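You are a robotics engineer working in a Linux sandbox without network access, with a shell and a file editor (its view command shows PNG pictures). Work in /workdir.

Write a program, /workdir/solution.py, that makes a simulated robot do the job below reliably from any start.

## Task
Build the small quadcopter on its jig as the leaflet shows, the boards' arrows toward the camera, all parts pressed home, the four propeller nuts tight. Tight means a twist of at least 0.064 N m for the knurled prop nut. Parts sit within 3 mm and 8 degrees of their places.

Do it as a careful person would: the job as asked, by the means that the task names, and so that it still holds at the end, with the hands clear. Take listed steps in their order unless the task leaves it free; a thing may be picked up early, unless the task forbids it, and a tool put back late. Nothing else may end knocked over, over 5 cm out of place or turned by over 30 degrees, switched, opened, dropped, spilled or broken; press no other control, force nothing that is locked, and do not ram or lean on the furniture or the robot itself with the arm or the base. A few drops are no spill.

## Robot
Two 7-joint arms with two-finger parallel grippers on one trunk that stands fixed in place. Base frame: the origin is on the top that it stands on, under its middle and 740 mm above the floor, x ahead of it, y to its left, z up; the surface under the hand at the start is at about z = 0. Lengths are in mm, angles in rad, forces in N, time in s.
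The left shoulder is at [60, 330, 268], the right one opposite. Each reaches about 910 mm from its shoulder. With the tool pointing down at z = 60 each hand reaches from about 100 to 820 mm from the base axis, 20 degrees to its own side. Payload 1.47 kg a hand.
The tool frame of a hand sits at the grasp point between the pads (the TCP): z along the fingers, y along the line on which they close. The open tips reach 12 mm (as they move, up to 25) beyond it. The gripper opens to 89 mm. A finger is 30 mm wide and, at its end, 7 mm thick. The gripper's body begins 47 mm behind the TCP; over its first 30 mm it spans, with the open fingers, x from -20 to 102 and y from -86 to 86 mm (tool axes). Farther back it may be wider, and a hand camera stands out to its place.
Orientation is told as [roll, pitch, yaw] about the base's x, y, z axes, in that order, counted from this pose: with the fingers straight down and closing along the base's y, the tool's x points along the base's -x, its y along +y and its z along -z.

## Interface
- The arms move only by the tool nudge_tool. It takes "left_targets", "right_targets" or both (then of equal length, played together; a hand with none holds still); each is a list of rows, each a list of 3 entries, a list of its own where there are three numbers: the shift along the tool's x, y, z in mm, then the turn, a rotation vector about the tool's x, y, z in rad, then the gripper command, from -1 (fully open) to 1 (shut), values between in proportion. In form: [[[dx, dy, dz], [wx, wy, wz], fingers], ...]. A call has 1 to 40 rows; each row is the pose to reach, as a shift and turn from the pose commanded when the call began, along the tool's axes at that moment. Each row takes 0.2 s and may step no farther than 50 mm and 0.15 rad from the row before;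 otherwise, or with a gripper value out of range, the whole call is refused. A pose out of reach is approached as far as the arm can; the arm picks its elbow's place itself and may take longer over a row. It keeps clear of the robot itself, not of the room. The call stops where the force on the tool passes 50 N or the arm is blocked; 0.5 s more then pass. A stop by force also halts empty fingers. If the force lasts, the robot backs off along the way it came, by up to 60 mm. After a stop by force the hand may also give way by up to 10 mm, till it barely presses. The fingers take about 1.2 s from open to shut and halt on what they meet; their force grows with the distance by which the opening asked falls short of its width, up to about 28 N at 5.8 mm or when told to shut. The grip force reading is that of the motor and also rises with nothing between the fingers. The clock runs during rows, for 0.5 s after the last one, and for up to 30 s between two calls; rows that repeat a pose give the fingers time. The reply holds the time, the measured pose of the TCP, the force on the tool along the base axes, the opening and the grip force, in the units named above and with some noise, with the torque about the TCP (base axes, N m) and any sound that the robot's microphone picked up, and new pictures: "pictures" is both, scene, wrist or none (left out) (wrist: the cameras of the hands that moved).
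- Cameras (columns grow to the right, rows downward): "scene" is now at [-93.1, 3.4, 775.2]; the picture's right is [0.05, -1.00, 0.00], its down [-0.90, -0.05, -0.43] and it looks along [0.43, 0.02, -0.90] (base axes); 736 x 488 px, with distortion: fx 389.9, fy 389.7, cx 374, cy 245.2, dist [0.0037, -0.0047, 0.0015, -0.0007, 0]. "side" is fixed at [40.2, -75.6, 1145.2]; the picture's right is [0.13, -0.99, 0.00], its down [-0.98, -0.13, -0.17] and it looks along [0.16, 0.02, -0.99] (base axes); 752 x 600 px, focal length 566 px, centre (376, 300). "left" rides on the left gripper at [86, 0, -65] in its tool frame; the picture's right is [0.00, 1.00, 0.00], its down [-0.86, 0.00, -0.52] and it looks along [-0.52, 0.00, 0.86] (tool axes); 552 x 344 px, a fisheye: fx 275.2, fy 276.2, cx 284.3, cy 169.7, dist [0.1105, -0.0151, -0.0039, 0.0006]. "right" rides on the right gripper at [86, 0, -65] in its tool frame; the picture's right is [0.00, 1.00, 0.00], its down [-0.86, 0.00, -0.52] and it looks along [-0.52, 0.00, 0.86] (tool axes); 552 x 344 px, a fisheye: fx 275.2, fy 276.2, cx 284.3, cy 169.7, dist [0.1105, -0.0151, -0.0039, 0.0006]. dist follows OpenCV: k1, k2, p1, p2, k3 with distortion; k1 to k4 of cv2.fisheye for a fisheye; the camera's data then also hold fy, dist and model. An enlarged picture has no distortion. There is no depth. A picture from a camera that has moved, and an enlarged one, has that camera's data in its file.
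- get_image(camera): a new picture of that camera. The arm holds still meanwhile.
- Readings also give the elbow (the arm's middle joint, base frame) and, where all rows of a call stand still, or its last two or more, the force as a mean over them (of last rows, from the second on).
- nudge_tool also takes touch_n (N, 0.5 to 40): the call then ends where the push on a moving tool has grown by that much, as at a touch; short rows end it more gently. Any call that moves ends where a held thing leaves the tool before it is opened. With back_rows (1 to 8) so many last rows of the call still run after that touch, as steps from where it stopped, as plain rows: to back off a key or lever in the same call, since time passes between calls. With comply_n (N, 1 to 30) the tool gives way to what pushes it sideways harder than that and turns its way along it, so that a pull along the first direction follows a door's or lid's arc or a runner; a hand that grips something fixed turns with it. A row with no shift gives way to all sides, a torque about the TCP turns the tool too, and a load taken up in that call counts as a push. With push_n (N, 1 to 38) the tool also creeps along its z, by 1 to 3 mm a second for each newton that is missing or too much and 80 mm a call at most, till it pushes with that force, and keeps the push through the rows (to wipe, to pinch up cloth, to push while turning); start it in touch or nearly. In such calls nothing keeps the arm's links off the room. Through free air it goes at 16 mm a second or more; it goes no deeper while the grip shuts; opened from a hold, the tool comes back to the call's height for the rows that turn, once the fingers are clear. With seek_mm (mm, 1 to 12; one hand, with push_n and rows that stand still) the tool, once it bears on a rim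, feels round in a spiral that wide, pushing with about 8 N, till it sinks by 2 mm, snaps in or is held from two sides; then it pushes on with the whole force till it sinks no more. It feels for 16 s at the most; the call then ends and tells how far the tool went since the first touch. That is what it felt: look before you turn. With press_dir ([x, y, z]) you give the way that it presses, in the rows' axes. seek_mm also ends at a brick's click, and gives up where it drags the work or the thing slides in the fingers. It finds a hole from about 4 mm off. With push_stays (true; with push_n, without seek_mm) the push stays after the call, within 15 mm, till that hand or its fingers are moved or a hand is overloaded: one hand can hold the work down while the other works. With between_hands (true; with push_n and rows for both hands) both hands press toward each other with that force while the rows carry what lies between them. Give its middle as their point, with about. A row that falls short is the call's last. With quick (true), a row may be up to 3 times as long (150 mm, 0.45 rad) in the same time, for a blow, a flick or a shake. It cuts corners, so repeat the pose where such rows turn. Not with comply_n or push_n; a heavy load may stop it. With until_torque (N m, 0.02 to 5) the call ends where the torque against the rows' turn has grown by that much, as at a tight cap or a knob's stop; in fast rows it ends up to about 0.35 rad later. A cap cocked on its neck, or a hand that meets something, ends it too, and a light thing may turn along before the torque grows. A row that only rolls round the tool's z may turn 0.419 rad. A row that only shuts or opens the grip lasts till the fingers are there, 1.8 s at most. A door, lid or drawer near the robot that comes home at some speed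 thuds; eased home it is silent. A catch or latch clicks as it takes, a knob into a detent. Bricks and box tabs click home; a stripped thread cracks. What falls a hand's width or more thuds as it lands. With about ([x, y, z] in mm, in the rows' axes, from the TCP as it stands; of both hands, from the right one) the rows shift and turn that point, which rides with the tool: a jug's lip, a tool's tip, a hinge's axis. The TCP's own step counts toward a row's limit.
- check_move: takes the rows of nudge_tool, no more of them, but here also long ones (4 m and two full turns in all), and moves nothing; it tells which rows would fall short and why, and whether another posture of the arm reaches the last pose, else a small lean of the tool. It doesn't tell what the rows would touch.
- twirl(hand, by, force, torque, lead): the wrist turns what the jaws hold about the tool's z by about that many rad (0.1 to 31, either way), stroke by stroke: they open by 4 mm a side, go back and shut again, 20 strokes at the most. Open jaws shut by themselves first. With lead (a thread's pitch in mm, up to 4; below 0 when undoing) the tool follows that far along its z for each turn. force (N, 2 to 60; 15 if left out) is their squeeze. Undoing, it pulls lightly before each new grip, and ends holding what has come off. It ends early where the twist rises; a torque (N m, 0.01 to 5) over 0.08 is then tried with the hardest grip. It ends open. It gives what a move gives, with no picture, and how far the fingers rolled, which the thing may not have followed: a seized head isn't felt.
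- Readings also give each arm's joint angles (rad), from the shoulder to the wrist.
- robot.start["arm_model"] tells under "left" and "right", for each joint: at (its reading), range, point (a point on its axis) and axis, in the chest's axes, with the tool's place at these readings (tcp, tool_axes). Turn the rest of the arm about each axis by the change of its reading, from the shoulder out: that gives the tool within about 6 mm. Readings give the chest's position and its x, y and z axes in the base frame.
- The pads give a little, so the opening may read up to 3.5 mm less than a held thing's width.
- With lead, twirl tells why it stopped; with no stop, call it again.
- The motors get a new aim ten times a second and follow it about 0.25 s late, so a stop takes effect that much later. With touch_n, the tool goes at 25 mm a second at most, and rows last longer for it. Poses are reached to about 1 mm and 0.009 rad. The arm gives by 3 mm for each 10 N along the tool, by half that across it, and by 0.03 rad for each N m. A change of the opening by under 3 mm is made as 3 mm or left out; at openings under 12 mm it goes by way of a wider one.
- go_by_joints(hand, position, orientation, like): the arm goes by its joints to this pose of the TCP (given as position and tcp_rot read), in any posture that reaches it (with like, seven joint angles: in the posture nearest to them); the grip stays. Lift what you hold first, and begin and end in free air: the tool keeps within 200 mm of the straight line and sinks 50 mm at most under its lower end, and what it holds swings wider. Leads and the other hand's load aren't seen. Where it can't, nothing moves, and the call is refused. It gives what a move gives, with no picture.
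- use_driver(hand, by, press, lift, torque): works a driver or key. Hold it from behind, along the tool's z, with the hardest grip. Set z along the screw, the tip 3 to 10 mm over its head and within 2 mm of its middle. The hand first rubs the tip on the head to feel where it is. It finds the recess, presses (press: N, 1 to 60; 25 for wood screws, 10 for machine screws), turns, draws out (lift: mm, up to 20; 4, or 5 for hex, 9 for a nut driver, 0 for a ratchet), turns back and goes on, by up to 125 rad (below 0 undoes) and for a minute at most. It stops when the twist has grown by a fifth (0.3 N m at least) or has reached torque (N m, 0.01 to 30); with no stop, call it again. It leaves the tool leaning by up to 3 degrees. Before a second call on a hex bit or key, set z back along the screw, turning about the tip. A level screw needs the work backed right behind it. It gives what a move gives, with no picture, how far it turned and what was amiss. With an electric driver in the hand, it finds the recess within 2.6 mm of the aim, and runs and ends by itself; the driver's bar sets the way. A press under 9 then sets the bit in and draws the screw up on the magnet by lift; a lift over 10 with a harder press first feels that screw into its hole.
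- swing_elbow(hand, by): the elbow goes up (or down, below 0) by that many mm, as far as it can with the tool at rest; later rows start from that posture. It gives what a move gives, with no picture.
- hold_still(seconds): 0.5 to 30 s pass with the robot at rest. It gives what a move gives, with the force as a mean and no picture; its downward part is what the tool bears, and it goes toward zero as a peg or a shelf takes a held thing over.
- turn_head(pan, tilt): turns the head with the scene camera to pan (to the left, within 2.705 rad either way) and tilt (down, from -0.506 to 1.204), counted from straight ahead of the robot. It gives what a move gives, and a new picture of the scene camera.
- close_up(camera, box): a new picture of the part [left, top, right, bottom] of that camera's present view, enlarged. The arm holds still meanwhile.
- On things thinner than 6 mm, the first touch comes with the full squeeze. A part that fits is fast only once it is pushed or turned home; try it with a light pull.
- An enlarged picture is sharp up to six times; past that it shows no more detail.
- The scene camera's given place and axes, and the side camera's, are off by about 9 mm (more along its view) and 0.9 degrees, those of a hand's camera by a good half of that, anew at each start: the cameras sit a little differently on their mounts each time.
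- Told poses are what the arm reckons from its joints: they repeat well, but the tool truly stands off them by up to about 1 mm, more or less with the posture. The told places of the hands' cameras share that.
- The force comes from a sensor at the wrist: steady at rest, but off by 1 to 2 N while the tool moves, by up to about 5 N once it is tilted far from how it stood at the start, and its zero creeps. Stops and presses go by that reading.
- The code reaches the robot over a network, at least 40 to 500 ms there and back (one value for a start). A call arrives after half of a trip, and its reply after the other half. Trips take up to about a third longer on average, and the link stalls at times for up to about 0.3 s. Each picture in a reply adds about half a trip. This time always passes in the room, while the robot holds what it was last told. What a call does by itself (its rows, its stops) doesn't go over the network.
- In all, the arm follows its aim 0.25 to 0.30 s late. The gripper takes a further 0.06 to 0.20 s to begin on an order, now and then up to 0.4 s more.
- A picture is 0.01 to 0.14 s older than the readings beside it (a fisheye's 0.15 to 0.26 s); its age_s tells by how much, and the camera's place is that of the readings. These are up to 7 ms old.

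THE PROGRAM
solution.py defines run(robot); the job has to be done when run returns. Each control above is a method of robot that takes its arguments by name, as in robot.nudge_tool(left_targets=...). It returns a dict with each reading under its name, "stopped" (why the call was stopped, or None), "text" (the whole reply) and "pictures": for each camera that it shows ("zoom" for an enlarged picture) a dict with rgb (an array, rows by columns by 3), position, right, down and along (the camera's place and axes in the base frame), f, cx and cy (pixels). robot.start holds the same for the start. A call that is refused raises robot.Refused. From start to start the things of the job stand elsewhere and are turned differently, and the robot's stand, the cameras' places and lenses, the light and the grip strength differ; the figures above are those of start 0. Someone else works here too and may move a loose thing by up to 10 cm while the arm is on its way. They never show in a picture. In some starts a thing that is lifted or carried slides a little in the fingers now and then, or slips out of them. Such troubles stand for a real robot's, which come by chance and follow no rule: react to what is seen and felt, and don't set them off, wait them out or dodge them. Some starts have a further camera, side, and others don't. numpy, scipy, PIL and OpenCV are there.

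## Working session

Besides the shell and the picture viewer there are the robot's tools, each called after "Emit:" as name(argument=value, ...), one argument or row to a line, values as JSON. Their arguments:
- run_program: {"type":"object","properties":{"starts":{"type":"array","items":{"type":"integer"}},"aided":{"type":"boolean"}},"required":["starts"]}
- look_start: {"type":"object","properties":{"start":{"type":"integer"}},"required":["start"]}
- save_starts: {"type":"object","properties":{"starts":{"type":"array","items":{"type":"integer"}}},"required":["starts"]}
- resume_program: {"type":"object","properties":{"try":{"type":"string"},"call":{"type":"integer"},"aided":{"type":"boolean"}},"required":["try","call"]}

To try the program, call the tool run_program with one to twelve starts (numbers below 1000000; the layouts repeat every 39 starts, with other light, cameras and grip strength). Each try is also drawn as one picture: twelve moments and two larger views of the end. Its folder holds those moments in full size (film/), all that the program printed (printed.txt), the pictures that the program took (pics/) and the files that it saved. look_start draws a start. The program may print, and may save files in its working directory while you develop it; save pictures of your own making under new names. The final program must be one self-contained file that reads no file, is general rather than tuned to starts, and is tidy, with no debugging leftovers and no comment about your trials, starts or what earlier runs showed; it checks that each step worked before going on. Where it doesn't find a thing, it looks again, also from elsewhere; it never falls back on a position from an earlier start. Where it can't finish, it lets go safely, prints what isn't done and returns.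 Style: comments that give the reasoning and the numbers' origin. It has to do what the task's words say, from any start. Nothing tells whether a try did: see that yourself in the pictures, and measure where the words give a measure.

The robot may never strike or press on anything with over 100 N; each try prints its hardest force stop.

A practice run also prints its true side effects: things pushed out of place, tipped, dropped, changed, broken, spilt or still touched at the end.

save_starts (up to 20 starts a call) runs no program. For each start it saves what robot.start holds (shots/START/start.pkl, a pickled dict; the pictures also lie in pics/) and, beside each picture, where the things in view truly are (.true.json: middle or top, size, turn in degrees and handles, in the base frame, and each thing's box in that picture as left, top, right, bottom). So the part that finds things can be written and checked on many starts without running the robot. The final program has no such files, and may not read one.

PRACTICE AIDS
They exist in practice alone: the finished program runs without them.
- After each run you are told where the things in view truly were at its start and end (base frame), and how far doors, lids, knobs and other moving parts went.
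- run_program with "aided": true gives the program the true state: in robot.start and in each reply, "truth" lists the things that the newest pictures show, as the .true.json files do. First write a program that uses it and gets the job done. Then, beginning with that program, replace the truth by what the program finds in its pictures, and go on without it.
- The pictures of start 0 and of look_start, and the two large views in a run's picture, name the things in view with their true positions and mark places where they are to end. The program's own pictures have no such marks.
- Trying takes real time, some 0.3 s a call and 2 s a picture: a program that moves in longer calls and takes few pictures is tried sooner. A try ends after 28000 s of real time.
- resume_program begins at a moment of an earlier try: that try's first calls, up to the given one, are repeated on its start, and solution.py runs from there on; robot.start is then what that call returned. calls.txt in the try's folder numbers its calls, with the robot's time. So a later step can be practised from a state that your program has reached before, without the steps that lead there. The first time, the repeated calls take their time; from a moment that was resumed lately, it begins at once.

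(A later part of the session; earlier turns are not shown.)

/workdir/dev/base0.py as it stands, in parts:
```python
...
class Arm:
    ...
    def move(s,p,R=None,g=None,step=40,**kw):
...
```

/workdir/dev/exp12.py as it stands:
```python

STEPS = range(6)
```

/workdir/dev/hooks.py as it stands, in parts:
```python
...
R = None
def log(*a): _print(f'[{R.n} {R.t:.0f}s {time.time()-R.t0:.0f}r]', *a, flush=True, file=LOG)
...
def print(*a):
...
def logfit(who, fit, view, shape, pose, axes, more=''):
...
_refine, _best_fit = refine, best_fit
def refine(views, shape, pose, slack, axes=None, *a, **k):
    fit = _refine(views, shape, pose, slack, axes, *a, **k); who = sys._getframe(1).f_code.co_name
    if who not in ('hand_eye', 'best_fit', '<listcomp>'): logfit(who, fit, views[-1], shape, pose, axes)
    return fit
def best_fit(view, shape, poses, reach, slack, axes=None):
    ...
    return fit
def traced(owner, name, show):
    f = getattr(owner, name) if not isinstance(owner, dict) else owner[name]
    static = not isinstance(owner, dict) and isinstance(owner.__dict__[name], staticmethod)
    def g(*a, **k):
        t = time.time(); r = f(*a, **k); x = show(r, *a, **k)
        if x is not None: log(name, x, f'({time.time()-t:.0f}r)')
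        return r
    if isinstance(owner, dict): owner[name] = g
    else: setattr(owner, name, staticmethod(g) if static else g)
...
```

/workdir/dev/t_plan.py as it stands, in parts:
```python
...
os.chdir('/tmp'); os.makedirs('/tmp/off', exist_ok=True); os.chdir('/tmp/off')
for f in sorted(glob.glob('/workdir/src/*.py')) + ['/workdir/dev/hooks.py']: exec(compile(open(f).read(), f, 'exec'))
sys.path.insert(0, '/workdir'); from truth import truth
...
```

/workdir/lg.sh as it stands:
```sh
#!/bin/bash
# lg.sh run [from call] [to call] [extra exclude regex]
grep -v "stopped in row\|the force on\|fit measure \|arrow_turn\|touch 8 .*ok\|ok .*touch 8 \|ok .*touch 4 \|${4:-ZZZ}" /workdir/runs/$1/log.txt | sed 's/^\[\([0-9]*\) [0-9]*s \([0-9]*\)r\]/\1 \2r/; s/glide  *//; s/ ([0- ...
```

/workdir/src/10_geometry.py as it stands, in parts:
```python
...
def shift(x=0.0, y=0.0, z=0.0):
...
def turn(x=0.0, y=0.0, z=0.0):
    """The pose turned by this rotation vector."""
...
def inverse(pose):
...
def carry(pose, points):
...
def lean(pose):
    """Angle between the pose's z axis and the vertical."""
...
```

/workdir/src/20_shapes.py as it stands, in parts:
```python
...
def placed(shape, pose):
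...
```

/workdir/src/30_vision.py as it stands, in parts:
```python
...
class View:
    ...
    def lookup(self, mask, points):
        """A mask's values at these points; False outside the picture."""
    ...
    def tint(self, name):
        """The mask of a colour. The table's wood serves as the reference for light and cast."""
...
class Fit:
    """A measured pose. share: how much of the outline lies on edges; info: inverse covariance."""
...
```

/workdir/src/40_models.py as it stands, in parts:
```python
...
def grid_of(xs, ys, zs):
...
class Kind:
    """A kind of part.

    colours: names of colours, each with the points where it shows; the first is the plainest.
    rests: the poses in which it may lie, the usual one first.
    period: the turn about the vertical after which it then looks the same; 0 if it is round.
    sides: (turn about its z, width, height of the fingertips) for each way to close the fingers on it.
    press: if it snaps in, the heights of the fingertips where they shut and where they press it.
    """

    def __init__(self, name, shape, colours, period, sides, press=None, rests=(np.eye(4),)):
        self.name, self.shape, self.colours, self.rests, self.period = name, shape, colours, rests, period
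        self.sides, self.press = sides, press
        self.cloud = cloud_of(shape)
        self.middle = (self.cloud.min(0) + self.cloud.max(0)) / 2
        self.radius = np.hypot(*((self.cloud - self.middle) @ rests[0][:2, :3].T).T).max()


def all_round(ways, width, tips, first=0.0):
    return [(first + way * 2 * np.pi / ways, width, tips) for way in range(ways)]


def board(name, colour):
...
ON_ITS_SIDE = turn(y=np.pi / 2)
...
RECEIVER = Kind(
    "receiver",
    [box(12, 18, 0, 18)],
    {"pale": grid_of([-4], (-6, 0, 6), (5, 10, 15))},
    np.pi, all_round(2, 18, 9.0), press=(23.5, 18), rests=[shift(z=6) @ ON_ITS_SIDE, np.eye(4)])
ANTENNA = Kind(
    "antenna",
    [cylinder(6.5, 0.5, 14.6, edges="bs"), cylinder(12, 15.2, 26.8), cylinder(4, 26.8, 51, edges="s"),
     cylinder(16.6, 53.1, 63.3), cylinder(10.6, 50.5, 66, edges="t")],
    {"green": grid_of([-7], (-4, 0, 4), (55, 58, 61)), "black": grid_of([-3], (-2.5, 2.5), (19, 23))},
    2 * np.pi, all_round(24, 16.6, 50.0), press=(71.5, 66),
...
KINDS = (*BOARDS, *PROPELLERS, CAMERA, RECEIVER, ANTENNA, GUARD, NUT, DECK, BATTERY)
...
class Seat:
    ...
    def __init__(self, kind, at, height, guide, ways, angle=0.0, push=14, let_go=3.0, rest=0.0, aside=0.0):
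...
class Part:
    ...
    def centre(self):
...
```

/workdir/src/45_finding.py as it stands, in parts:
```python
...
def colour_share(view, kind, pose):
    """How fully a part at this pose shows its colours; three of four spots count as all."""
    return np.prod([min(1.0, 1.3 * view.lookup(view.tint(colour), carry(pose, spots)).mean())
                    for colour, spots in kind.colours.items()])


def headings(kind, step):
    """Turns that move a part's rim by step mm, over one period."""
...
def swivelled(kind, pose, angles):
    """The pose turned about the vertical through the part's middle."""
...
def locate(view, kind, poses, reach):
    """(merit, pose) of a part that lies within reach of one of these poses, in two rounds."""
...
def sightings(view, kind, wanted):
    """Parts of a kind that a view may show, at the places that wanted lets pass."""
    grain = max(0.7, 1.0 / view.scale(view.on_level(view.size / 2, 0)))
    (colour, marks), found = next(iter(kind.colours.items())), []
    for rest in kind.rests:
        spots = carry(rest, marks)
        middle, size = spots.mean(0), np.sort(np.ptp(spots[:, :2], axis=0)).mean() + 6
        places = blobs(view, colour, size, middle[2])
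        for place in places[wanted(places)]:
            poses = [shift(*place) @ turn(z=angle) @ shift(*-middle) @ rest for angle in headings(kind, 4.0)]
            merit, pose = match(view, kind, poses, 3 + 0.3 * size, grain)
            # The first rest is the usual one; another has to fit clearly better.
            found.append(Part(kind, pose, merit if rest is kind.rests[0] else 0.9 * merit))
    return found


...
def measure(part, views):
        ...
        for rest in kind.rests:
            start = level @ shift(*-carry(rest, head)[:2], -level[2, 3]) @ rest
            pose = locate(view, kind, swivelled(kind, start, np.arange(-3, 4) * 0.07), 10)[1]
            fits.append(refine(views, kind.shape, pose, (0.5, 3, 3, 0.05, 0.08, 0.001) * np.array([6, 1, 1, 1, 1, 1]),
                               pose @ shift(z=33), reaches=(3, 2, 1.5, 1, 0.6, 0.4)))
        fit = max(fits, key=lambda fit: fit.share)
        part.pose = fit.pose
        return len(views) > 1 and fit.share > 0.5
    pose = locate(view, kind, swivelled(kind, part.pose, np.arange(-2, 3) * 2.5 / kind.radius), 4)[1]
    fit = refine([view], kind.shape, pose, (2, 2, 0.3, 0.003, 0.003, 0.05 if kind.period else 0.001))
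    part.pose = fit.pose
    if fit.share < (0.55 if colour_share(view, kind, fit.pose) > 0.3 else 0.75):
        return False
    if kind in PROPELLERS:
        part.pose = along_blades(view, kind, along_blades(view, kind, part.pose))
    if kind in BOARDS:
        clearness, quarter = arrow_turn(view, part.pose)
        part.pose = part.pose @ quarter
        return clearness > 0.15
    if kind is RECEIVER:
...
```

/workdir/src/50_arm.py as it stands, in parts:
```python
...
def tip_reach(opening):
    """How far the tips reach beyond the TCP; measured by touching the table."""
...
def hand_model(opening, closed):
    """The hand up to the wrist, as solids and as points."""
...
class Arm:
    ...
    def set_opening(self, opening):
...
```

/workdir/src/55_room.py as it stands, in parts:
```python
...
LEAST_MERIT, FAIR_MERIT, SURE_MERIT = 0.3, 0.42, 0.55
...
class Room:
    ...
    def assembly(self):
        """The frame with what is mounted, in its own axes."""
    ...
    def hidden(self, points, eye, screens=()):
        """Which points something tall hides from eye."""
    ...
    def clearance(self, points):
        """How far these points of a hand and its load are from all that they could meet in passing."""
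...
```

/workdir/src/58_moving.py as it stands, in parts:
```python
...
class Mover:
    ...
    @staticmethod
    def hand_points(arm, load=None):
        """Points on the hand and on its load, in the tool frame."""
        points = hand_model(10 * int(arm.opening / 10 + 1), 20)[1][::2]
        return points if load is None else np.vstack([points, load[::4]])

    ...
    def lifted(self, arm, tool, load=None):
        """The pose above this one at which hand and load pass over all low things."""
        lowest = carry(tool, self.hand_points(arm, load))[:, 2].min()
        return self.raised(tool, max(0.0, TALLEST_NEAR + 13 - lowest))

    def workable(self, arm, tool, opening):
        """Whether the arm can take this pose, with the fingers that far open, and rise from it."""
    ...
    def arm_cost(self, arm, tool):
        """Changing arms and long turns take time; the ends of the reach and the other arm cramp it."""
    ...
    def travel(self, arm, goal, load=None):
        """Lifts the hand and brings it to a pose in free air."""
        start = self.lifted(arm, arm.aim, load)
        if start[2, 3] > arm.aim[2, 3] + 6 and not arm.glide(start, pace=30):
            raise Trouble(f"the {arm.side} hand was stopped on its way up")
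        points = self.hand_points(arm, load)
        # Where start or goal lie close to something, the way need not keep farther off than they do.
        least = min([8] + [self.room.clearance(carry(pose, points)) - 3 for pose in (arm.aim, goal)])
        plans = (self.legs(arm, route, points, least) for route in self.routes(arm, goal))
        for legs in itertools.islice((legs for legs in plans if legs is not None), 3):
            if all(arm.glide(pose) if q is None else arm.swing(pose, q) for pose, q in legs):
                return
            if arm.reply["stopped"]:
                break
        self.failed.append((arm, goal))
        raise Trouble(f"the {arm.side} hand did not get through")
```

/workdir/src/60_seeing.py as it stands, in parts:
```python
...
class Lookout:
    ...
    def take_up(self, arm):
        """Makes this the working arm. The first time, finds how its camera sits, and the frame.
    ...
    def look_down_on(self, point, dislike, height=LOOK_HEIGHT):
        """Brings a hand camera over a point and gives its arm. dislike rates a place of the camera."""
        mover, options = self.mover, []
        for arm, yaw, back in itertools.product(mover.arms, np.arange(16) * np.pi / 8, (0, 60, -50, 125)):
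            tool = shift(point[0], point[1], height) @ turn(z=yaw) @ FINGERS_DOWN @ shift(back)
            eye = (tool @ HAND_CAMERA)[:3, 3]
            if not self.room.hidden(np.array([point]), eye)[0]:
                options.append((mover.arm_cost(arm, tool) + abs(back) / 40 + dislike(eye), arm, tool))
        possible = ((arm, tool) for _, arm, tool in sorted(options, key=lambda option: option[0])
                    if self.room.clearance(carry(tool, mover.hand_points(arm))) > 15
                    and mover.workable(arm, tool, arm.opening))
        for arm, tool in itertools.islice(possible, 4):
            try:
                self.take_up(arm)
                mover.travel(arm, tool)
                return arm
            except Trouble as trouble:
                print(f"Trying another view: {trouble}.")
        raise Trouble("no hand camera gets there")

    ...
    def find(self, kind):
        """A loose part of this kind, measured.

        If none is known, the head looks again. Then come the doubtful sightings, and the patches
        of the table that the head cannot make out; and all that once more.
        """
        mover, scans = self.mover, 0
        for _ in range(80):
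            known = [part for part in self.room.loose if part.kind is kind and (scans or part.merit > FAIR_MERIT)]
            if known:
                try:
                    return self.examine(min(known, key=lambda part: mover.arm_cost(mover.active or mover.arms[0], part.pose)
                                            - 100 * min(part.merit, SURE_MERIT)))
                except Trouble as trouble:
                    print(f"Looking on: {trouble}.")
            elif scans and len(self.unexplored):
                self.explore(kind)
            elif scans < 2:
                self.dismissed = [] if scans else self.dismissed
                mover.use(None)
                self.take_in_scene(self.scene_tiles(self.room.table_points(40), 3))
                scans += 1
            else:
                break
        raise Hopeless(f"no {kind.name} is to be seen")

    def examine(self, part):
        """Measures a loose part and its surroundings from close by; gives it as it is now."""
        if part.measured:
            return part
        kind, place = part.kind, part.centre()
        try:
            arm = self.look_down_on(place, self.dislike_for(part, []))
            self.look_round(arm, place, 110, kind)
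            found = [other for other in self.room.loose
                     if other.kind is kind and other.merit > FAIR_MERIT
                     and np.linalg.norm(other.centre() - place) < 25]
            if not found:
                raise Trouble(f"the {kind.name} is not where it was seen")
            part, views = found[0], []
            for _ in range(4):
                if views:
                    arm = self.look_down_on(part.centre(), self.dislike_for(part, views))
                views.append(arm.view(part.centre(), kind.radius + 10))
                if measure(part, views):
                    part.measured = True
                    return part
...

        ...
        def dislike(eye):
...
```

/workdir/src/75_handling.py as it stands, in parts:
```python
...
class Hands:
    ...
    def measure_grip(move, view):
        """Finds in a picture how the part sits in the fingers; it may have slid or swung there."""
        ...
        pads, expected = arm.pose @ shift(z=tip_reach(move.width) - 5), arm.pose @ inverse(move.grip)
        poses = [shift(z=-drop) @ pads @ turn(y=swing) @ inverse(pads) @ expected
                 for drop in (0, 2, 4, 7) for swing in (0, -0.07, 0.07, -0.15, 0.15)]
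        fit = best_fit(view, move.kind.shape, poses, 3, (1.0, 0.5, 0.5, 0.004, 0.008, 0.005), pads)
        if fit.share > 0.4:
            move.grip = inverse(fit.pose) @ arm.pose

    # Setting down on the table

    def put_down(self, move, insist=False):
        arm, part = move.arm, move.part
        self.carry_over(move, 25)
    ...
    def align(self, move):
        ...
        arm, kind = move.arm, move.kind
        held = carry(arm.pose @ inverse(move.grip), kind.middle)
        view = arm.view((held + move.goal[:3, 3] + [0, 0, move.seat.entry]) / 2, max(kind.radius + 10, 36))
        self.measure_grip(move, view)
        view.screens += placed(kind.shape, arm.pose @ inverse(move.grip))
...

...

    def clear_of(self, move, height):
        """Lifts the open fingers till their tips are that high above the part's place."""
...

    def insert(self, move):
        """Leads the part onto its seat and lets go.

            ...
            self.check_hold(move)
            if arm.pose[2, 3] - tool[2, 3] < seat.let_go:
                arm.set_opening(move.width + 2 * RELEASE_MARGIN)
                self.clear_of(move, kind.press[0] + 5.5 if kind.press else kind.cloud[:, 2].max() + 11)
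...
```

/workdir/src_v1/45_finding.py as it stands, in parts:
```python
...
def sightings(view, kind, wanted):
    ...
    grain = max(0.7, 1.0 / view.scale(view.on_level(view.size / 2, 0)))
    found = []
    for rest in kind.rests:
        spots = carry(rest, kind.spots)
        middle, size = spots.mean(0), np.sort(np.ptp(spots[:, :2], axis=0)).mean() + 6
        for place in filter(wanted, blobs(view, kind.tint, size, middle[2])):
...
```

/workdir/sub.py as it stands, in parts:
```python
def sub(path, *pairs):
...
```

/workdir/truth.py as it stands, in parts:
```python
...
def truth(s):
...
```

View /workdir/v/a.png

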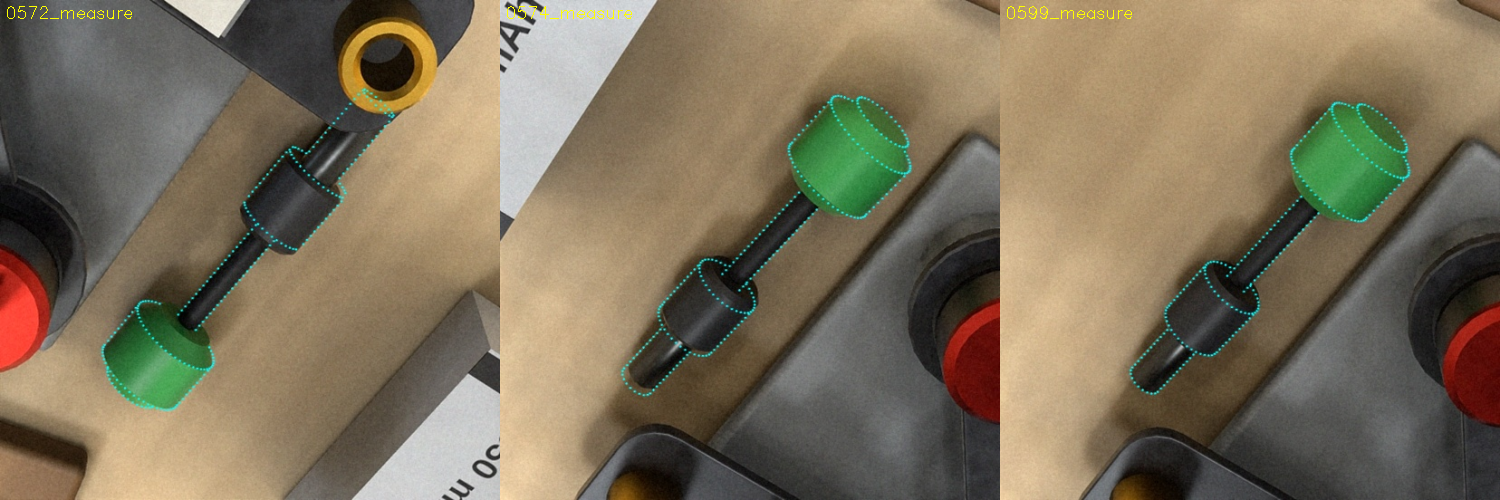

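```bash
cd /workdir && python3 -c "
from truth import truth
print([t for t in truth(27) if t['name']=='antenna'])"; cat > /tmp/e2.py <<'EOF'
import sys; sys.path.insert(0,'/workdir')
from sub import sub
sub('40_models.py',
('''    colours: names of colours, each with the points where it shows; the first is the plainest.
''','''    colours: names of colours, each with the points where it shows; the first is the plainest.
    lying: the same for when it lies on its side, if they differ.
'''),
('''    def __init__(self, name, shape, colours, period, sides, press=None, rests=(np.eye(4),)):
        self.name, self.shape, self.colours, self.rests, self.period = name, shape, colours, rests, period
        self.sides, self.press = sides, press
''','''    def __init__(self, name, shape, colours, period, sides, press=None, rests=(np.eye(4),), lying=None):
        self.name, self.shape, self.colours, self.rests, self.period = name, shape, colours, rests, period
        self.sides, self.press, self.lying = sides, press, lying or colours
'''),
('''        self.radius = np.hypot(*((self.cloud - self.middle) @ rests[0][:2, :3].T).T).max()
''','''        self.radius = np.hypot(*((self.cloud - self.middle) @ rests[0][:2, :3].T).T).max()

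    def marks(self, pose):
        """Its colours with the points where they show at this pose."""
        return [(colour, carry(pose, spots))
                for colour, spots in (self.lying if lean(pose) > 0.3 else self.colours).items()]
'''),
('''    {"pale": grid_of([-4], (-6, 0, 6), (5, 10, 15))},
    np.pi, all_round(2, 18, 9.0), press=(23.5, 18), rests=[shift(z=6) @ ON_ITS_SIDE, np.eye(4)])''',
'''    {"pale": grid_of((-3, 3), (-6.5, -4.5, 4.5, 6.5), [18])},
    np.pi, all_round(2, 18, 9.0), press=(23.5, 18), rests=[shift(z=6) @ ON_ITS_SIDE, np.eye(4)],
    lying={"pale": grid_of([-6], (-5, 0, 5), (4, 9, 14))})'''))
sub('45_finding.py',
('''    return np.prod([min(1.0, 1.3 * view.lookup(view.tint(colour), carry(pose, spots)).mean())
                    for colour, spots in kind.colours.items()])''',
'''    return np.prod([min(1.0, 1.3 * view.lookup(view.tint(colour), spots).mean()) for colour, spots in kind.marks(pose)])'''),
('''    (colour, marks), found = next(iter(kind.colours.items())), []
    for rest in kind.rests:
        spots = carry(rest, marks)
''','''    found = []
    for rest in kind.rests:
        colour, spots = kind.marks(rest)[0]
'''),
('''    pose = locate(view, kind, swivelled(kind, part.pose, np.arange(-2, 3) * 2.5 / kind.radius), 4)[1]
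    fit = refine([view], kind.shape, pose, (2, 2, 0.3, 0.003, 0.003, 0.05 if kind.period else 0.001))
    part.pose = fit.pose
''','''    poses = swivelled(kind, part.pose, np.arange(-2, 3) * 2.5 / kind.radius)
    if kind is RECEIVER:
        # From afar, a standing one looks much like a lying one.
        poses += [shift(*part.centre()[:2]) @ turn(z=angle) @ shift(*-carry(rest, kind.middle)[:2]) @ rest
                  for rest in kind.rests for angle in headings(kind, 2.0)]
    pose = locate(view, kind, poses, 4)[1]
    fit = refine([view], kind.shape, pose, (2, 2, 0.3, 0.003, 0.003, 0.05 if kind.period else 0.001))
    part.pose = fit.pose
'''))
sub('60_seeing.py',
("- 100 * min(part.merit, SURE_MERIT)))", "- 100 * min(part.merit, 0.7)))"),
('''            if not self.room.hidden(np.array([point]), eye)[0]:
                options.append((mover.arm_cost(arm, tool) + abs(back) / 40 + dislike(eye), arm, tool))
        possible = ((arm, tool) for _, arm, tool in sorted(options, key=lambda option: option[0])
                    if self.room.clearance(carry(tool, mover.hand_points(arm))) > 15
                    and mover.workable(arm, tool, arm.opening))
        for arm, tool in itertools.islice(possible, 4):
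            try:
                self.take_up(arm)
                mover.travel(arm, tool)
                return arm
''','''            # A camera that stands back looks between the fingers.
            opening = max(arm.opening, 50) if back > 0 else arm.opening
            if not self.room.hidden(np.array([point]), eye)[0]:
                options.append((mover.arm_cost(arm, tool) + abs(back) / 40 + dislike(eye), arm, tool, opening))
        possible = ((arm, tool, opening) for _, arm, tool, opening in sorted(options, key=lambda option: option[0])
                    if self.room.clearance(carry(tool, mover.hand_points(opening))) > 15
                    and mover.workable(arm, tool, opening))
        for arm, tool, opening in itertools.islice(possible, 4):
            try:
                self.take_up(arm)
                mover.travel(arm, tool)
                if opening > arm.opening:
                    arm.set_opening(opening)
                return arm
'''),
("if other.kind is kind and other.merit > FAIR_MERIT\n", "if other.kind is kind and (other.merit > FAIR_MERIT or kind is ANTENNA)\n"))
sub('58_moving.py',
('''    def hand_points(arm, load=None):
        """Points on the hand and on its load, in the tool frame."""
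        points = hand_model(10 * int(arm.opening / 10 + 1), 20)[1][::2]''','''    def hand_points(opening, load=None):
        """Points on the hand and on its load, in the tool frame."""
        points = hand_model(10 * int(opening / 10 + 1), 20)[1][::2]'''),
("carry(tool, self.hand_points(arm, load))[:, 2].min()", "carry(tool, self.hand_points(arm.opening, load))[:, 2].min()"),
("points = self.hand_points(arm, load)", "points = self.hand_points(arm.opening, load)"))
sub('75_handling.py',
('''        poses = [shift(z=-drop) @ pads @ turn(y=swing) @ inverse(pads) @ expected
                 for drop in (0, 2, 4, 7) for swing in (0, -0.07, 0.07, -0.15, 0.15)]
        fit = best_fit(view, move.kind.shape, poses, 3, (1.0, 0.5, 0.5, 0.004, 0.008, 0.005), pads)
''','''        poses = [shift(z=-drop) @ pads @ turn(y=swing) @ inverse(pads) @ expected
                 for drop in (0, 2, 4, 7) for swing in (0, -0.07, 0.07, -0.15, 0.15, -0.23, 0.23)]
        if move.kind is ANTENNA:
            # Hanging by its head, it swings far more readily than it slides.
            fits = [refine([view], ANTENNA.shape, expected, (1.2, 0.5, 1.2, 0.01, 0.1, 0.002), pads, start)
                    for start in poses[:21]]
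            fit = max(fits, key=lambda fit: fit.share)
        else:
            fit = best_fit(view, move.kind.shape, poses, 3, (1.0, 0.5, 0.5, 0.004, 0.008, 0.005), pads)
'''),
('''        held = carry(arm.pose @ inverse(move.grip), kind.middle)
        view = arm.view((held + move.goal[:3, 3] + [0, 0, move.seat.entry]) / 2, max(kind.radius + 10, 36))
''','''        held, mouth = carry(arm.pose @ inverse(move.grip), kind.middle), move.goal[:3, 3] + [0, 0, move.seat.entry]
        view = arm.view((held + mouth) / 2, max(kind.radius + np.linalg.norm(held - mouth) / 2, 36))
'''),
('''            if arm.pose[2, 3] - tool[2, 3] < seat.let_go:
''','''            if arm.pose[2, 3] - tool[2, 3] < seat.let_go and not self.is_beside_seat(move):
'''),
('''    def clear_of(self, move, height):''','''    def is_beside_seat(self, move):
        """The antenna can slide off its socket's rim and come down as far outside, 10 mm off its axis."""
        arm = move.arm
        if move.kind is not ANTENNA:
            return False
        view = arm.view(carry(move.goal, ANTENNA.middle), ANTENNA.radius + 12)
        view.screens += placed(self.room.assembly(), move.goal @ inverse(move.on_frame))
        self.measure_grip(move, view)
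        return np.linalg.norm((arm.pose @ inverse(move.grip) - move.goal)[:2, 3]) > 5

    def clear_of(self, move, height):'''))
sub('dev/hooks.py',
("    if who not in ('hand_eye', 'best_fit', '<listcomp>'):", "    if who not in ('hand_eye', 'best_fit', '<listcomp>', 'measure_grip'):"),
("def traced(owner, name, show):", '''_mg = Hands.measure_grip
def mg(move, view):
    arm = move.arm; before = arm.pose @ inverse(move.grip); _mg(move, view); after = arm.pose @ inverse(move.grip); pads = arm.pose @ shift(z=tip_reach(move.width) - 5)
    if move.kind is ANTENNA:
        share = _refine([view], ANTENNA.shape, after, [.001] * 6, reaches=(.4,)).share
        logfit('antenna', Fit(after, share, None), view, ANTENNA.shape, before, pads, f'tip {(after - before)[:3, 3]} off goal {(after - move.goal)[:3, 3]}')
        pickle.dump(dict(pose=view.pose, kind=KINDS.index(ANTENNA), poses=[before], axes=pads, wood=view.wood, truth=R.truth, after=after,
                     screens=[(s.is_round, s.pose, s.half, s.bore, s.edges) for s in view.screens], f=view.f, centre=view.centre,
                     jpg=cv2.imencode('.png', view.rgb.astype(np.uint8))[1]), open(f'dbg/{R.n:04d}_antenna.pkl', 'wb'))
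    for t in R.truth or []:
        c = carry(after, move.kind.middle)
        if np.linalg.norm(c - t['centre']) < 15: log('    truth', t['name'], 'error', c - t['centre'], 'tilt', t.get('tilt'), 'est', round(lean(after) * 57.3, 1))
Hands.measure_grip = staticmethod(mg)
def traced(owner, name, show):'''))
EOF
python3 /tmp/e2.py; sed -i 's/hand_points(arm)/hand_points(arm.opening)/' dev/t_stuck.py; echo "
STEPS = (5,)" > dev/exp12.py && ./build.sh dev/hooks.py dev/exp12.py
```

```text
[{'name': 'antenna', 'centre': [146.0, 32.0, 13.0], 'size': [17.0, 17.0, 66.0], 'yaw': -123.0, 'tilt': 98, 'foot_top_z': [-1.0, 26.0], 'box': [425, 461, 437, 509]}]
```

Emit:
run_program(
  starts=[75,55,57,53],
  aided=true,
)

```text
start 75: the program ran to its end; ended at 149 s after 69 calls; force stops 0; side effects: none; picture: runs/025_start75/film.png
truly, at the start (base frame, mm): speed control board middle [186.0, 306.0, 5.0], turned 24.0 degrees; flight control board middle [286.0, -34.0, 5.0], turned 16.0 degrees; video board middle [154.0, 199.0, 5.0], turned 131.0 degrees; orange propeller middle [425.0, 119.0, 20.0], turned 0.0 degrees; teal propeller middle [425.0, 19.0, 20.0], turned 0.0 degrees; orange propeller middle [425.0, -31.0, 20.0], turned 0.0 degrees; teal propeller middle [425.0, 69.0, 20.0], turned 0.0 degrees; camera middle [302.0, 105.0, 11.0], turned -27.0 degrees; receiver middle [70.0, 9.0, 6.0], turned 172.0 degrees; battery deck middle [527.0, 492.0, 7.0], turned 95.0 degrees; small battery middle [528.0, 172.0, 12.0], turned 167.0 degrees; antenna middle [260.0, -46.0, 7.0], turned 30.0 degrees; propeller guard middle [210.0, 480.0, 15.0], turned 81.0 degrees; knurled prop nut middle [348.0, -94.0, 7.0], turned -74.0 degrees; propeller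 guard middle [405.0, 552.0, 15.0], turned -89.0 degrees; knurled prop nut middle [106.0, 131.0, 7.0], turned -45.0 degrees
truly, at the end (base frame, mm): speed control board middle [186.0, 306.0, 5.0], turned 24.0 degrees; flight control board middle [286.0, -34.0, 5.0], turned 16.0 degrees; video board middle [154.0, 199.0, 5.0], turned 131.0 degrees; orange propeller middle [425.0, 119.0, 20.0], turned 0.0 degrees; teal propeller middle [425.0, 19.0, 20.0], turned 0.0 degrees; orange propeller middle [425.0, -31.0, 20.0], turned 0.0 degrees; teal propeller middle [425.0, 69.0, 20.0], turned 0.0 degrees; camera middle [302.0, 105.0, 11.0], turned -27.0 degrees; receiver middle [70.0, 9.0, 6.0], turned 172.0 degrees; battery deck middle [527.0, 492.0, 7.0], turned 95.0 degrees; small battery middle [528.0, 172.0, 12.0], turned 167.0 degrees; antenna middle [480.0, 244.0, 54.0], turned -128.0 degrees; propeller guard middle [210.0, 480.0, 15.0], turned 81.0 degrees; knurled prop nut middle [348.0, -94.0, 7.0], turned -74.0 degrees; propeller guard middle [405.0, 552.0, 15.0], turned -89.0 degrees; knurled prop nut middle [106.0, 131.0, 7.0], turned -45.0 degrees

start 55: the program ran to its end; ended at 211 s after 118 calls; force stops 0; side effects: none; picture: runs/025_start55/film.png
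truly, at the start (base frame, mm): speed control board middle [248.0, 65.0, 5.0], turned -127.0 degrees; flight control board middle [168.0, -45.0, 5.0], turned 58.0 degrees; video board middle [267.0, -95.0, 5.0], turned -110.0 degrees; orange propeller middle [467.0, 72.0, 20.0], turned -10.0 degrees; teal propeller middle [449.0, -26.0, 20.0], turned -10.0 degrees; orange propeller middle [440.0, -75.0, 20.0], turned -10.0 degrees; teal propeller middle [458.0, 23.0, 20.0], turned -10.0 degrees; camera middle [258.0, -25.0, 11.0], turned -2.0 degrees; receiver middle [179.0, 253.0, 6.0], turned 95.0 degrees; battery deck middle [628.0, 484.0, 7.0], turned -7.0 degrees; small battery middle [528.0, 172.0, 12.0], turned 167.0 degrees; antenna middle [404.0, -154.0, 13.0], turned -23.0 degrees; propeller guard middle [165.0, 471.0, 15.0], turned -67.0 degrees; knurled prop nut middle [214.0, 178.0, 7.0], turned 4.0 degrees; propeller guard middle [291.0, 538.0, 15.0], turned -97.0 degrees; knurled prop nut middle [359.0, 65.0, 7.0], turned -106.0 degrees
truly, at the end (base frame, mm): speed control board middle [248.0, 65.0, 5.0], turned -127.0 degrees; flight control board middle [168.0, -45.0, 5.0], turned 58.0 degrees; video board middle [267.0, -95.0, 5.0], turned -110.0 degrees; orange propeller middle [467.0, 72.0, 20.0], turned -10.0 degrees; teal propeller middle [449.0, -26.0, 20.0], turned -10.0 degrees; orange propeller middle [440.0, -75.0, 20.0], turned -10.0 degrees; teal propeller middle [458.0, 23.0, 20.0], turned -10.0 degrees; camera middle [258.0, -25.0, 11.0], turned -2.0 degrees; receiver middle [179.0, 253.0, 6.0], turned 95.0 degrees; battery deck middle [628.0, 484.0, 7.0], turned -7.0 degrees; small battery middle [528.0, 172.0, 12.0], turned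 167.0 degrees; antenna middle [480.0, 244.0, 54.0], turned -102.0 degrees; propeller guard middle [165.0, 471.0, 15.0], turned -67.0 degrees; knurled prop nut middle [214.0, 178.0, 7.0], turned 4.0 degrees; propeller guard middle [291.0, 538.0, 15.0], turned -97.0 degrees; knurled prop nut middle [359.0, 65.0, 7.0], turned -106.0 degrees
Trying anew: the left hand did not get through.

start 57: the program ran to its end; ended at 211 s after 98 calls; force stops 0; side effects: none; picture: runs/025_start57/film.png
truly, at the start (base frame, mm): speed control board middle [242.0, -275.0, 5.0], turned -24.0 degrees; flight control board middle [68.0, -150.0, 5.0], turned 47.0 degrees; video board middle [144.0, -147.0, 5.0], turned -165.0 degrees; orange propeller middle [416.0, -188.0, 20.0], turned -10.0 degrees; teal propeller middle [399.0, -287.0, 20.0], turned -10.0 degrees; orange propeller middle [390.0, -336.0, 20.0], turned -10.0 degrees; teal propeller middle [408.0, -238.0, 20.0], turned -10.0 degrees; camera middle [215.0, -367.0, 11.0], turned -7.0 degrees; receiver middle [291.0, -370.0, 6.0], turned -60.0 degrees; battery deck middle [549.0, 229.0, 7.0], turned 91.0 degrees; small battery middle [478.0, -78.0, 12.0], turned 167.0 degrees; antenna middle [421.0, -395.0, 14.0], turned 35.0 degrees; propeller guard middle [415.0, 192.0, 15.0], turned 154.0 degrees; knurled prop nut middle [222.0, -181.0, 7.0], turned -147.0 degrees; propeller guard middle [214.0, 361.0, 15.0], turned -62.0 degrees; knurled prop nut middle [208.0, -131.0, 7.0], turned 171.0 degrees
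truly, at the end (base frame, mm): speed control board middle [242.0, -275.0, 5.0], turned -24.0 degrees; flight control board middle [68.0, -150.0, 5.0], turned 47.0 degrees; video board middle [144.0, -147.0, 5.0], turned -165.0 degrees; orange propeller middle [416.0, -188.0, 20.0], turned -10.0 degrees; teal propeller middle [399.0, -287.0, 20.0], turned -10.0 degrees; orange propeller middle [390.0, -336.0, 20.0], turned -10.0 degrees; teal propeller middle [408.0, -238.0, 20.0], turned -10.0 degrees; camera middle [215.0, -367.0, 11.0], turned -7.0 degrees; receiver middle [291.0, -370.0, 6.0], turned -60.0 degrees; battery deck middle [549.0, 229.0, 7.0], turned 91.0 degrees; small battery middle [478.0, -78.0, 12.0], turned 167.0 degrees; antenna middle [430.0, -6.0, 54.0], turned -142.0 degrees; propeller guard middle [415.0, 192.0, 15.0], turned 154.0 degrees; knurled prop nut middle [222.0, -181.0, 7.0], turned -147.0 degrees; propeller guard middle [214.0, 361.0, 15.0], turned -62.0 degrees; knurled prop nut middle [208.0, -131.0, 7.0], turned 171.0 degrees

start 53: the program ran to its end; ended at 176 s after 96 calls; force stops 0; side effects: none; picture: runs/025_start53/film.png
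truly, at the start (base frame, mm): speed control board middle [270.0, 8.0, 5.0], turned -115.0 degrees; flight control board middle [87.0, -30.0, 5.0], turned -116.0 degrees; video board middle [304.0, -64.0, 5.0], turned 137.0 degrees; orange propeller middle [465.0, 73.0, 20.0], turned -13.0 degrees; teal propeller middle [443.0, -24.0, 20.0], turned -13.0 degrees; orange propeller middle [432.0, -73.0, 20.0], turned -13.0 degrees; teal propeller middle [454.0, 25.0, 20.0], turned -13.0 degrees; camera middle [111.0, 71.0, 11.0], turned -90.0 degrees; receiver middle [191.0, 52.0, 6.0], turned -25.0 degrees; battery deck middle [597.0, 482.0, 7.0], turned -13.0 degrees; small battery middle [528.0, 172.0, 12.0], turned 167.0 degrees; antenna middle [509.0, -22.0, 7.0], turned 29.0 degrees; propeller guard middle [280.0, 496.0, 15.0], turned -8.0 degrees; knurled prop nut middle [203.0, 255.0, 7.0], turned 72.0 degrees; propeller guard middle [372.0, 626.0, 15.0], turned 135.0 degrees; knurled prop nut middle [235.0, 167.0, 7.0], turned 37.0 degrees
truly, at the end (base frame, mm): speed control board middle [270.0, 8.0, 5.0], turned -115.0 degrees; flight control board middle [87.0, -30.0, 5.0], turned -116.0 degrees; video board middle [304.0, -64.0, 5.0], turned 137.0 degrees; orange propeller middle [465.0, 73.0, 20.0], turned -13.0 degrees; teal propeller middle [443.0, -24.0, 20.0], turned -13.0 degrees; orange propeller middle [432.0, -73.0, 20.0], turned -13.0 degrees; teal propeller middle [454.0, 25.0, 20.0], turned -13.0 degrees; camera middle [111.0, 71.0, 11.0], turned -90.0 degrees; receiver middle [191.0, 52.0, 6.0], turned -25.0 degrees; battery deck middle [597.0, 482.0, 7.0], turned -13.0 degrees; small battery middle [528.0, 172.0, 12.0], turned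 167.0 degrees; antenna middle [480.0, 244.0, 54.0], turned -134.0 degrees; propeller guard middle [280.0, 496.0, 15.0], turned -8.0 degrees; knurled prop nut middle [203.0, 255.0, 7.0], turned 72.0 degrees; propeller guard middle [372.0, 626.0, 15.0], turned 135.0 degrees; knurled prop nut middle [235.0, 167.0, 7.0], turned 37.0 degrees
```

```bash
cd /workdir; for s in 75 55 57 53; do echo == $s; W=190 ./lg.sh 025_start$s 23 700 "press True\|is_allowed\|pick width\|look_round\|take_in\|hand_eye\|survey" | cut -c1-190; done; python3 - <<'EOF'
import cv2,numpy as np,glob
ims=[]
for f in sorted(glob.glob('/workdir/runs/025*/dbg/*_antenna.jpg')):
    im=cv2.resize(cv2.imread(f),(400,400),interpolation=cv2.INTER_AREA); cv2.putText(im,f[18:-4],(5,18),0,0.55,(0,255,255),1); ims.append(im)
while len(ims)%4: ims.append(ims[0]*0)
cv2.imwrite('/workdir/v/a.png',np.vstack([np.hstack(ims[i:i+4]) for i in range(0,len(ims),4)]))
EOF
```

```text
== 75
26 89r next_move right ante[260,-45,7]73 cost 21.0 w 16.6 margin 5.0 lean 0.82->0.68 goal [480.3 244.87 21.4 ] seat
41 124r fit pick 0.83 [-0.03 -2.46 0.17 -0.01 -0. 0.01] colour 1.00
50 145r fit antenna 0.82 [-1.38 -0.5 2.74 1.15 -1.6 -0.03] tip [ 3.18 3.09 -0.99] off goal [ 3.35 3.37 26.64]
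50 145r truth antenna error [-0.23 -0.41 0.27] tilt 4 est 1.9
50 145r fit align 0.43 [-0.19 -0.05 -0.17 0.05 -0. 0.33] 
52 152r stop touch 8 off [0.73 1.43 8.39] F [0.2, 0.4, 3.8] w 16.5 sq 28.1
53 155r fit antenna 0.84 [-1.03 0.11 -0.11 -0.93 5.13 0.03] tip [-2.53 -3.12 -0.11] off goal [-1.63 -1.23 0.84]
53 155r truth antenna error [0.28 0. 0.21] tilt 1 est 4.7
56 159r fit height_on_seat 0.87 [-1.21 0.06 0. 1.1 -0.79 -0.01] colour 1.00
65 171r nudge_tool ['heard: snap']
69 182r ==== end
== 55
30 98r next_move left ante[406,-154,13]61 cost 44.2 w 22.0 margin 5.0 lean 0.74->0.91 goal [348.02 -29.52 4.6 ] TABLE
36 109r fit pick 0.84 [-0.39 0.26 -0.12 0.01 0. -0.03] colour 0.00
42 118r REFUSED go_by_joints it found no way there; nothing moved
42 118r swing FAILED to [320.76 5.92 132.25] at [280.8 21.1 190.1]
42 120r REFUSED go_by_joints it found no way there; nothing moved
42 120r swing FAILED to [298.26 33.89 190. ] at [280.8 21.1 190.1]
43 123r REFUSED go_by_joints it found no way there; nothing moved
43 123r swing FAILED to [320.76 5.92 190. ] at [ 415.2 -167.5 190.4]
43 123r >>>> Trying anew: the left hand did not get through.
47 131r fit antenna 0.42 [-0.92 -0.09 0.49 -0.23 -4.88 0.01] tip [0.57 0.33 3.56] off goal [ 0.97 0.28 28.64]
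47 131r truth antenna error [-7.14 1.49 0.26] tilt 99 est 101.8
49 135r stop touch 2.5 off [-0.04 -0.23 0.97] F [0.1, 0.0, 0.2] w 17.2 sq 28.0
58 155r next_move left ante[414,-157,13]44 cost 27.5 w 16.6 margin 5.0 lean 0.53->0.72 goal [331.43 32.37 4.6 ] TABLE
63 161r fit pick 0.65 [ 0.09 1.32 0.1 0.06 -0. 0.14] colour 1.00
71 175r fit antenna 0.65 [ 0.12 0.23 -0.13 -0.59 3.76 -0.03] tip [-0.13 0.72 3.99] off goal [-0.01 1.08 28.93]
71 175r truth antenna error [0.64 2.2 0.58] tilt 88 est 89.9
73 180r stop touch 2.5 off [0.39 0.1 2.92] F [0.1, 0.1, -0.3] w 16.8 sq 28.5
82 201r next_move left ante[331,-3,8]73 cost 3.0 w 16.6 margin 5.0 lean 0.82->0.68 goal [481.27 244.15 21.4 ] seat
88 209r fit pick 0.76 [-0.54 0.35 -0.12 -0.01 0. 0.08] colour 0.98
96 225r fit antenna 0.80 [-1.73 -0.31 1.55 0.15 2.24 -0. ] tip [ 0.4 0.37 -0.39] off goal [ 0.42 0.72 27.18]
96 225r truth antenna error [ 0.56 1.19 -0.2 ] tilt 1 est 2.3
96 225r fit align 0.89 [-0.26 0.12 -0.05 0.01 -0.04 0. ] 
98 231r stop touch 8 off [ 0.47 -0.06 8.41] F [-1.4, 0.4, 1.5] w 16.4 sq 28.2
99 234r fit antenna 0.81 [ 0.3 -0.29 0.17 -0.11 -0.08 0.01] tip [ 0.2 -0.03 -0.32] off goal [0.5 0.08 0.56]
99 234r truth antenna error [0.6 1.21 0.17] tilt 2 est 0.3
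102 238r fit height_on_seat 0.90 [ 0.37 -0.1 -0.14 0.97 0.13 0. ] colour 1.00
112 252r nudge_tool ['heard: snap']
115 259r ==== end
== 57
23 67r ==== step 5 antenna at x -88, y 0 of the frame
38 116r next_move right ante[421,-393,13]65 cost 24.0 w 22.0 margin 5.0 lean 0.40->0.56 goal [287.47 206.32 4.6 ] TABLE
43 123r fit pick 0.73 [ 0.01 0.33 0.14 -0.02 0.02 -0.32] colour 0.65
51 142r fit antenna 0.82 [ 0.18 0.24 -0.1 2.33 -1.7 -0.17] tip [ 1.17 -0.94 0.9 ] off goal [ 0.96 -0.95 25.8 ]
51 142r truth antenna error [-0.66 1.49 0.49] tilt 88 est 86.4
53 146r stop touch 2.5 off [-0.3 -0.07 2.16] F [0.1, 0.3, 0.6] w 22.8 sq 27.6
62 162r next_move left ante[301,236,8]64 cost 4.8 w 16.6 margin 5.0 lean 0.83->0.68 goal [430.31 -5.03 21.4 ] seat
70 179r fit pick 0.78 [ 0.15 -1.29 0.12 0.06 -0.03 -0.01] colour 0.98
79 198r fit antenna 0.80 [-1.09 0.06 -0.11 0.23 -0.12 -0.01] tip [0.52 0.72 0.78] off goal [ 0.31 0.93 28.08]
79 198r truth antenna error [-0.42 -0.11 -0.27] tilt 0 est 0.1
79 198r fit align 0.86 [-0.4 -0.19 -0.17 0.02 0.01 0.01] 
81 203r stop touch 8 off [ 0.55 -0.48 8.83] F [-1.4, 0.3, 3.2] w 16.8 sq 27.5
82 206r fit antenna 0.76 [ 0.78 0.35 0.15 0.22 -1.96 -0.01] tip [ 0.4 1.14 -0.26] off goal [1.05 0.96 1.08]
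82 206r truth antenna error [-1.15 0.01 0.53] tilt 0 est 2.2
85 211r fit height_on_seat 0.86 [ 0.4 -0.71 0.04 1.01 -0.55 -0.01] colour 1.00
94 223r nudge_tool ['heard: snap']
98 232r ==== end
== 53
26 82r next_move left ante[509,-21,8]65 cost 16.6 w 16.6 margin 5.0 lean 0.07->0.07 goal [350.01 43.48 4.6 ] TABLE
31 89r fit pick 0.87 [-0.27 0.25 -0.22 0.15 0.04 0.05] colour 0.33
39 103r fit antenna 0.77 [-0.61 0.7 -0.52 0.02 1.42 -0.06] tip [-0.82 0.15 2.01] off goal [-0.71 0.6 26.62]
39 103r truth antenna error [-0.44 -0.24 0.79] tilt 86 est 87.3
41 107r stop touch 2.5 off [-0.24 -0.31 3.45] F [0.4, -0.1, -0.2] w 16.4 sq 28.3
50 123r next_move right ante[333,72,7]72 cost 10.3 w 16.6 margin 5.0 lean 0.82->0.68 goal [479.27 244.08 21.4 ] seat
66 161r fit pick 0.87 [1.1 0.07 0.15 0.01 0.01 0.24] colour 1.00
76 179r fit antenna 0.74 [-1.09 -0.2 0.28 -0.31 -0.69 0.01] tip [0.72 1.46 0.58] off goal [ 0.74 1.73 28.5 ]
76 179r truth antenna error [0.86 1.33 1.15] tilt 1 est 0.9
76 179r fit align 0.40 [0.11 0.06 0.15 0.07 0.01 0.17] 
78 186r stop touch 8 off [0.63 0.02 8.64] F [0.0, -0.2, 1.7] w 16.4 sq 27.7
79 188r fit antenna 0.79 [ 1.57 -0.04 3.79 -0.18 5.51 0.01] tip [-1.8 -3.22 -4.65] off goal [-0.87 -2.63 -3.39]
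79 188r truth antenna error [ 0.48 0.37 -3.71] tilt 1 est 4.9
82 193r fit height_on_seat 0.89 [-0.23 -0.59 0.69 0.82 -0.38 -0.01] colour 1.00
92 205r nudge_tool ['heard: snap']
96 215r ==== end
```

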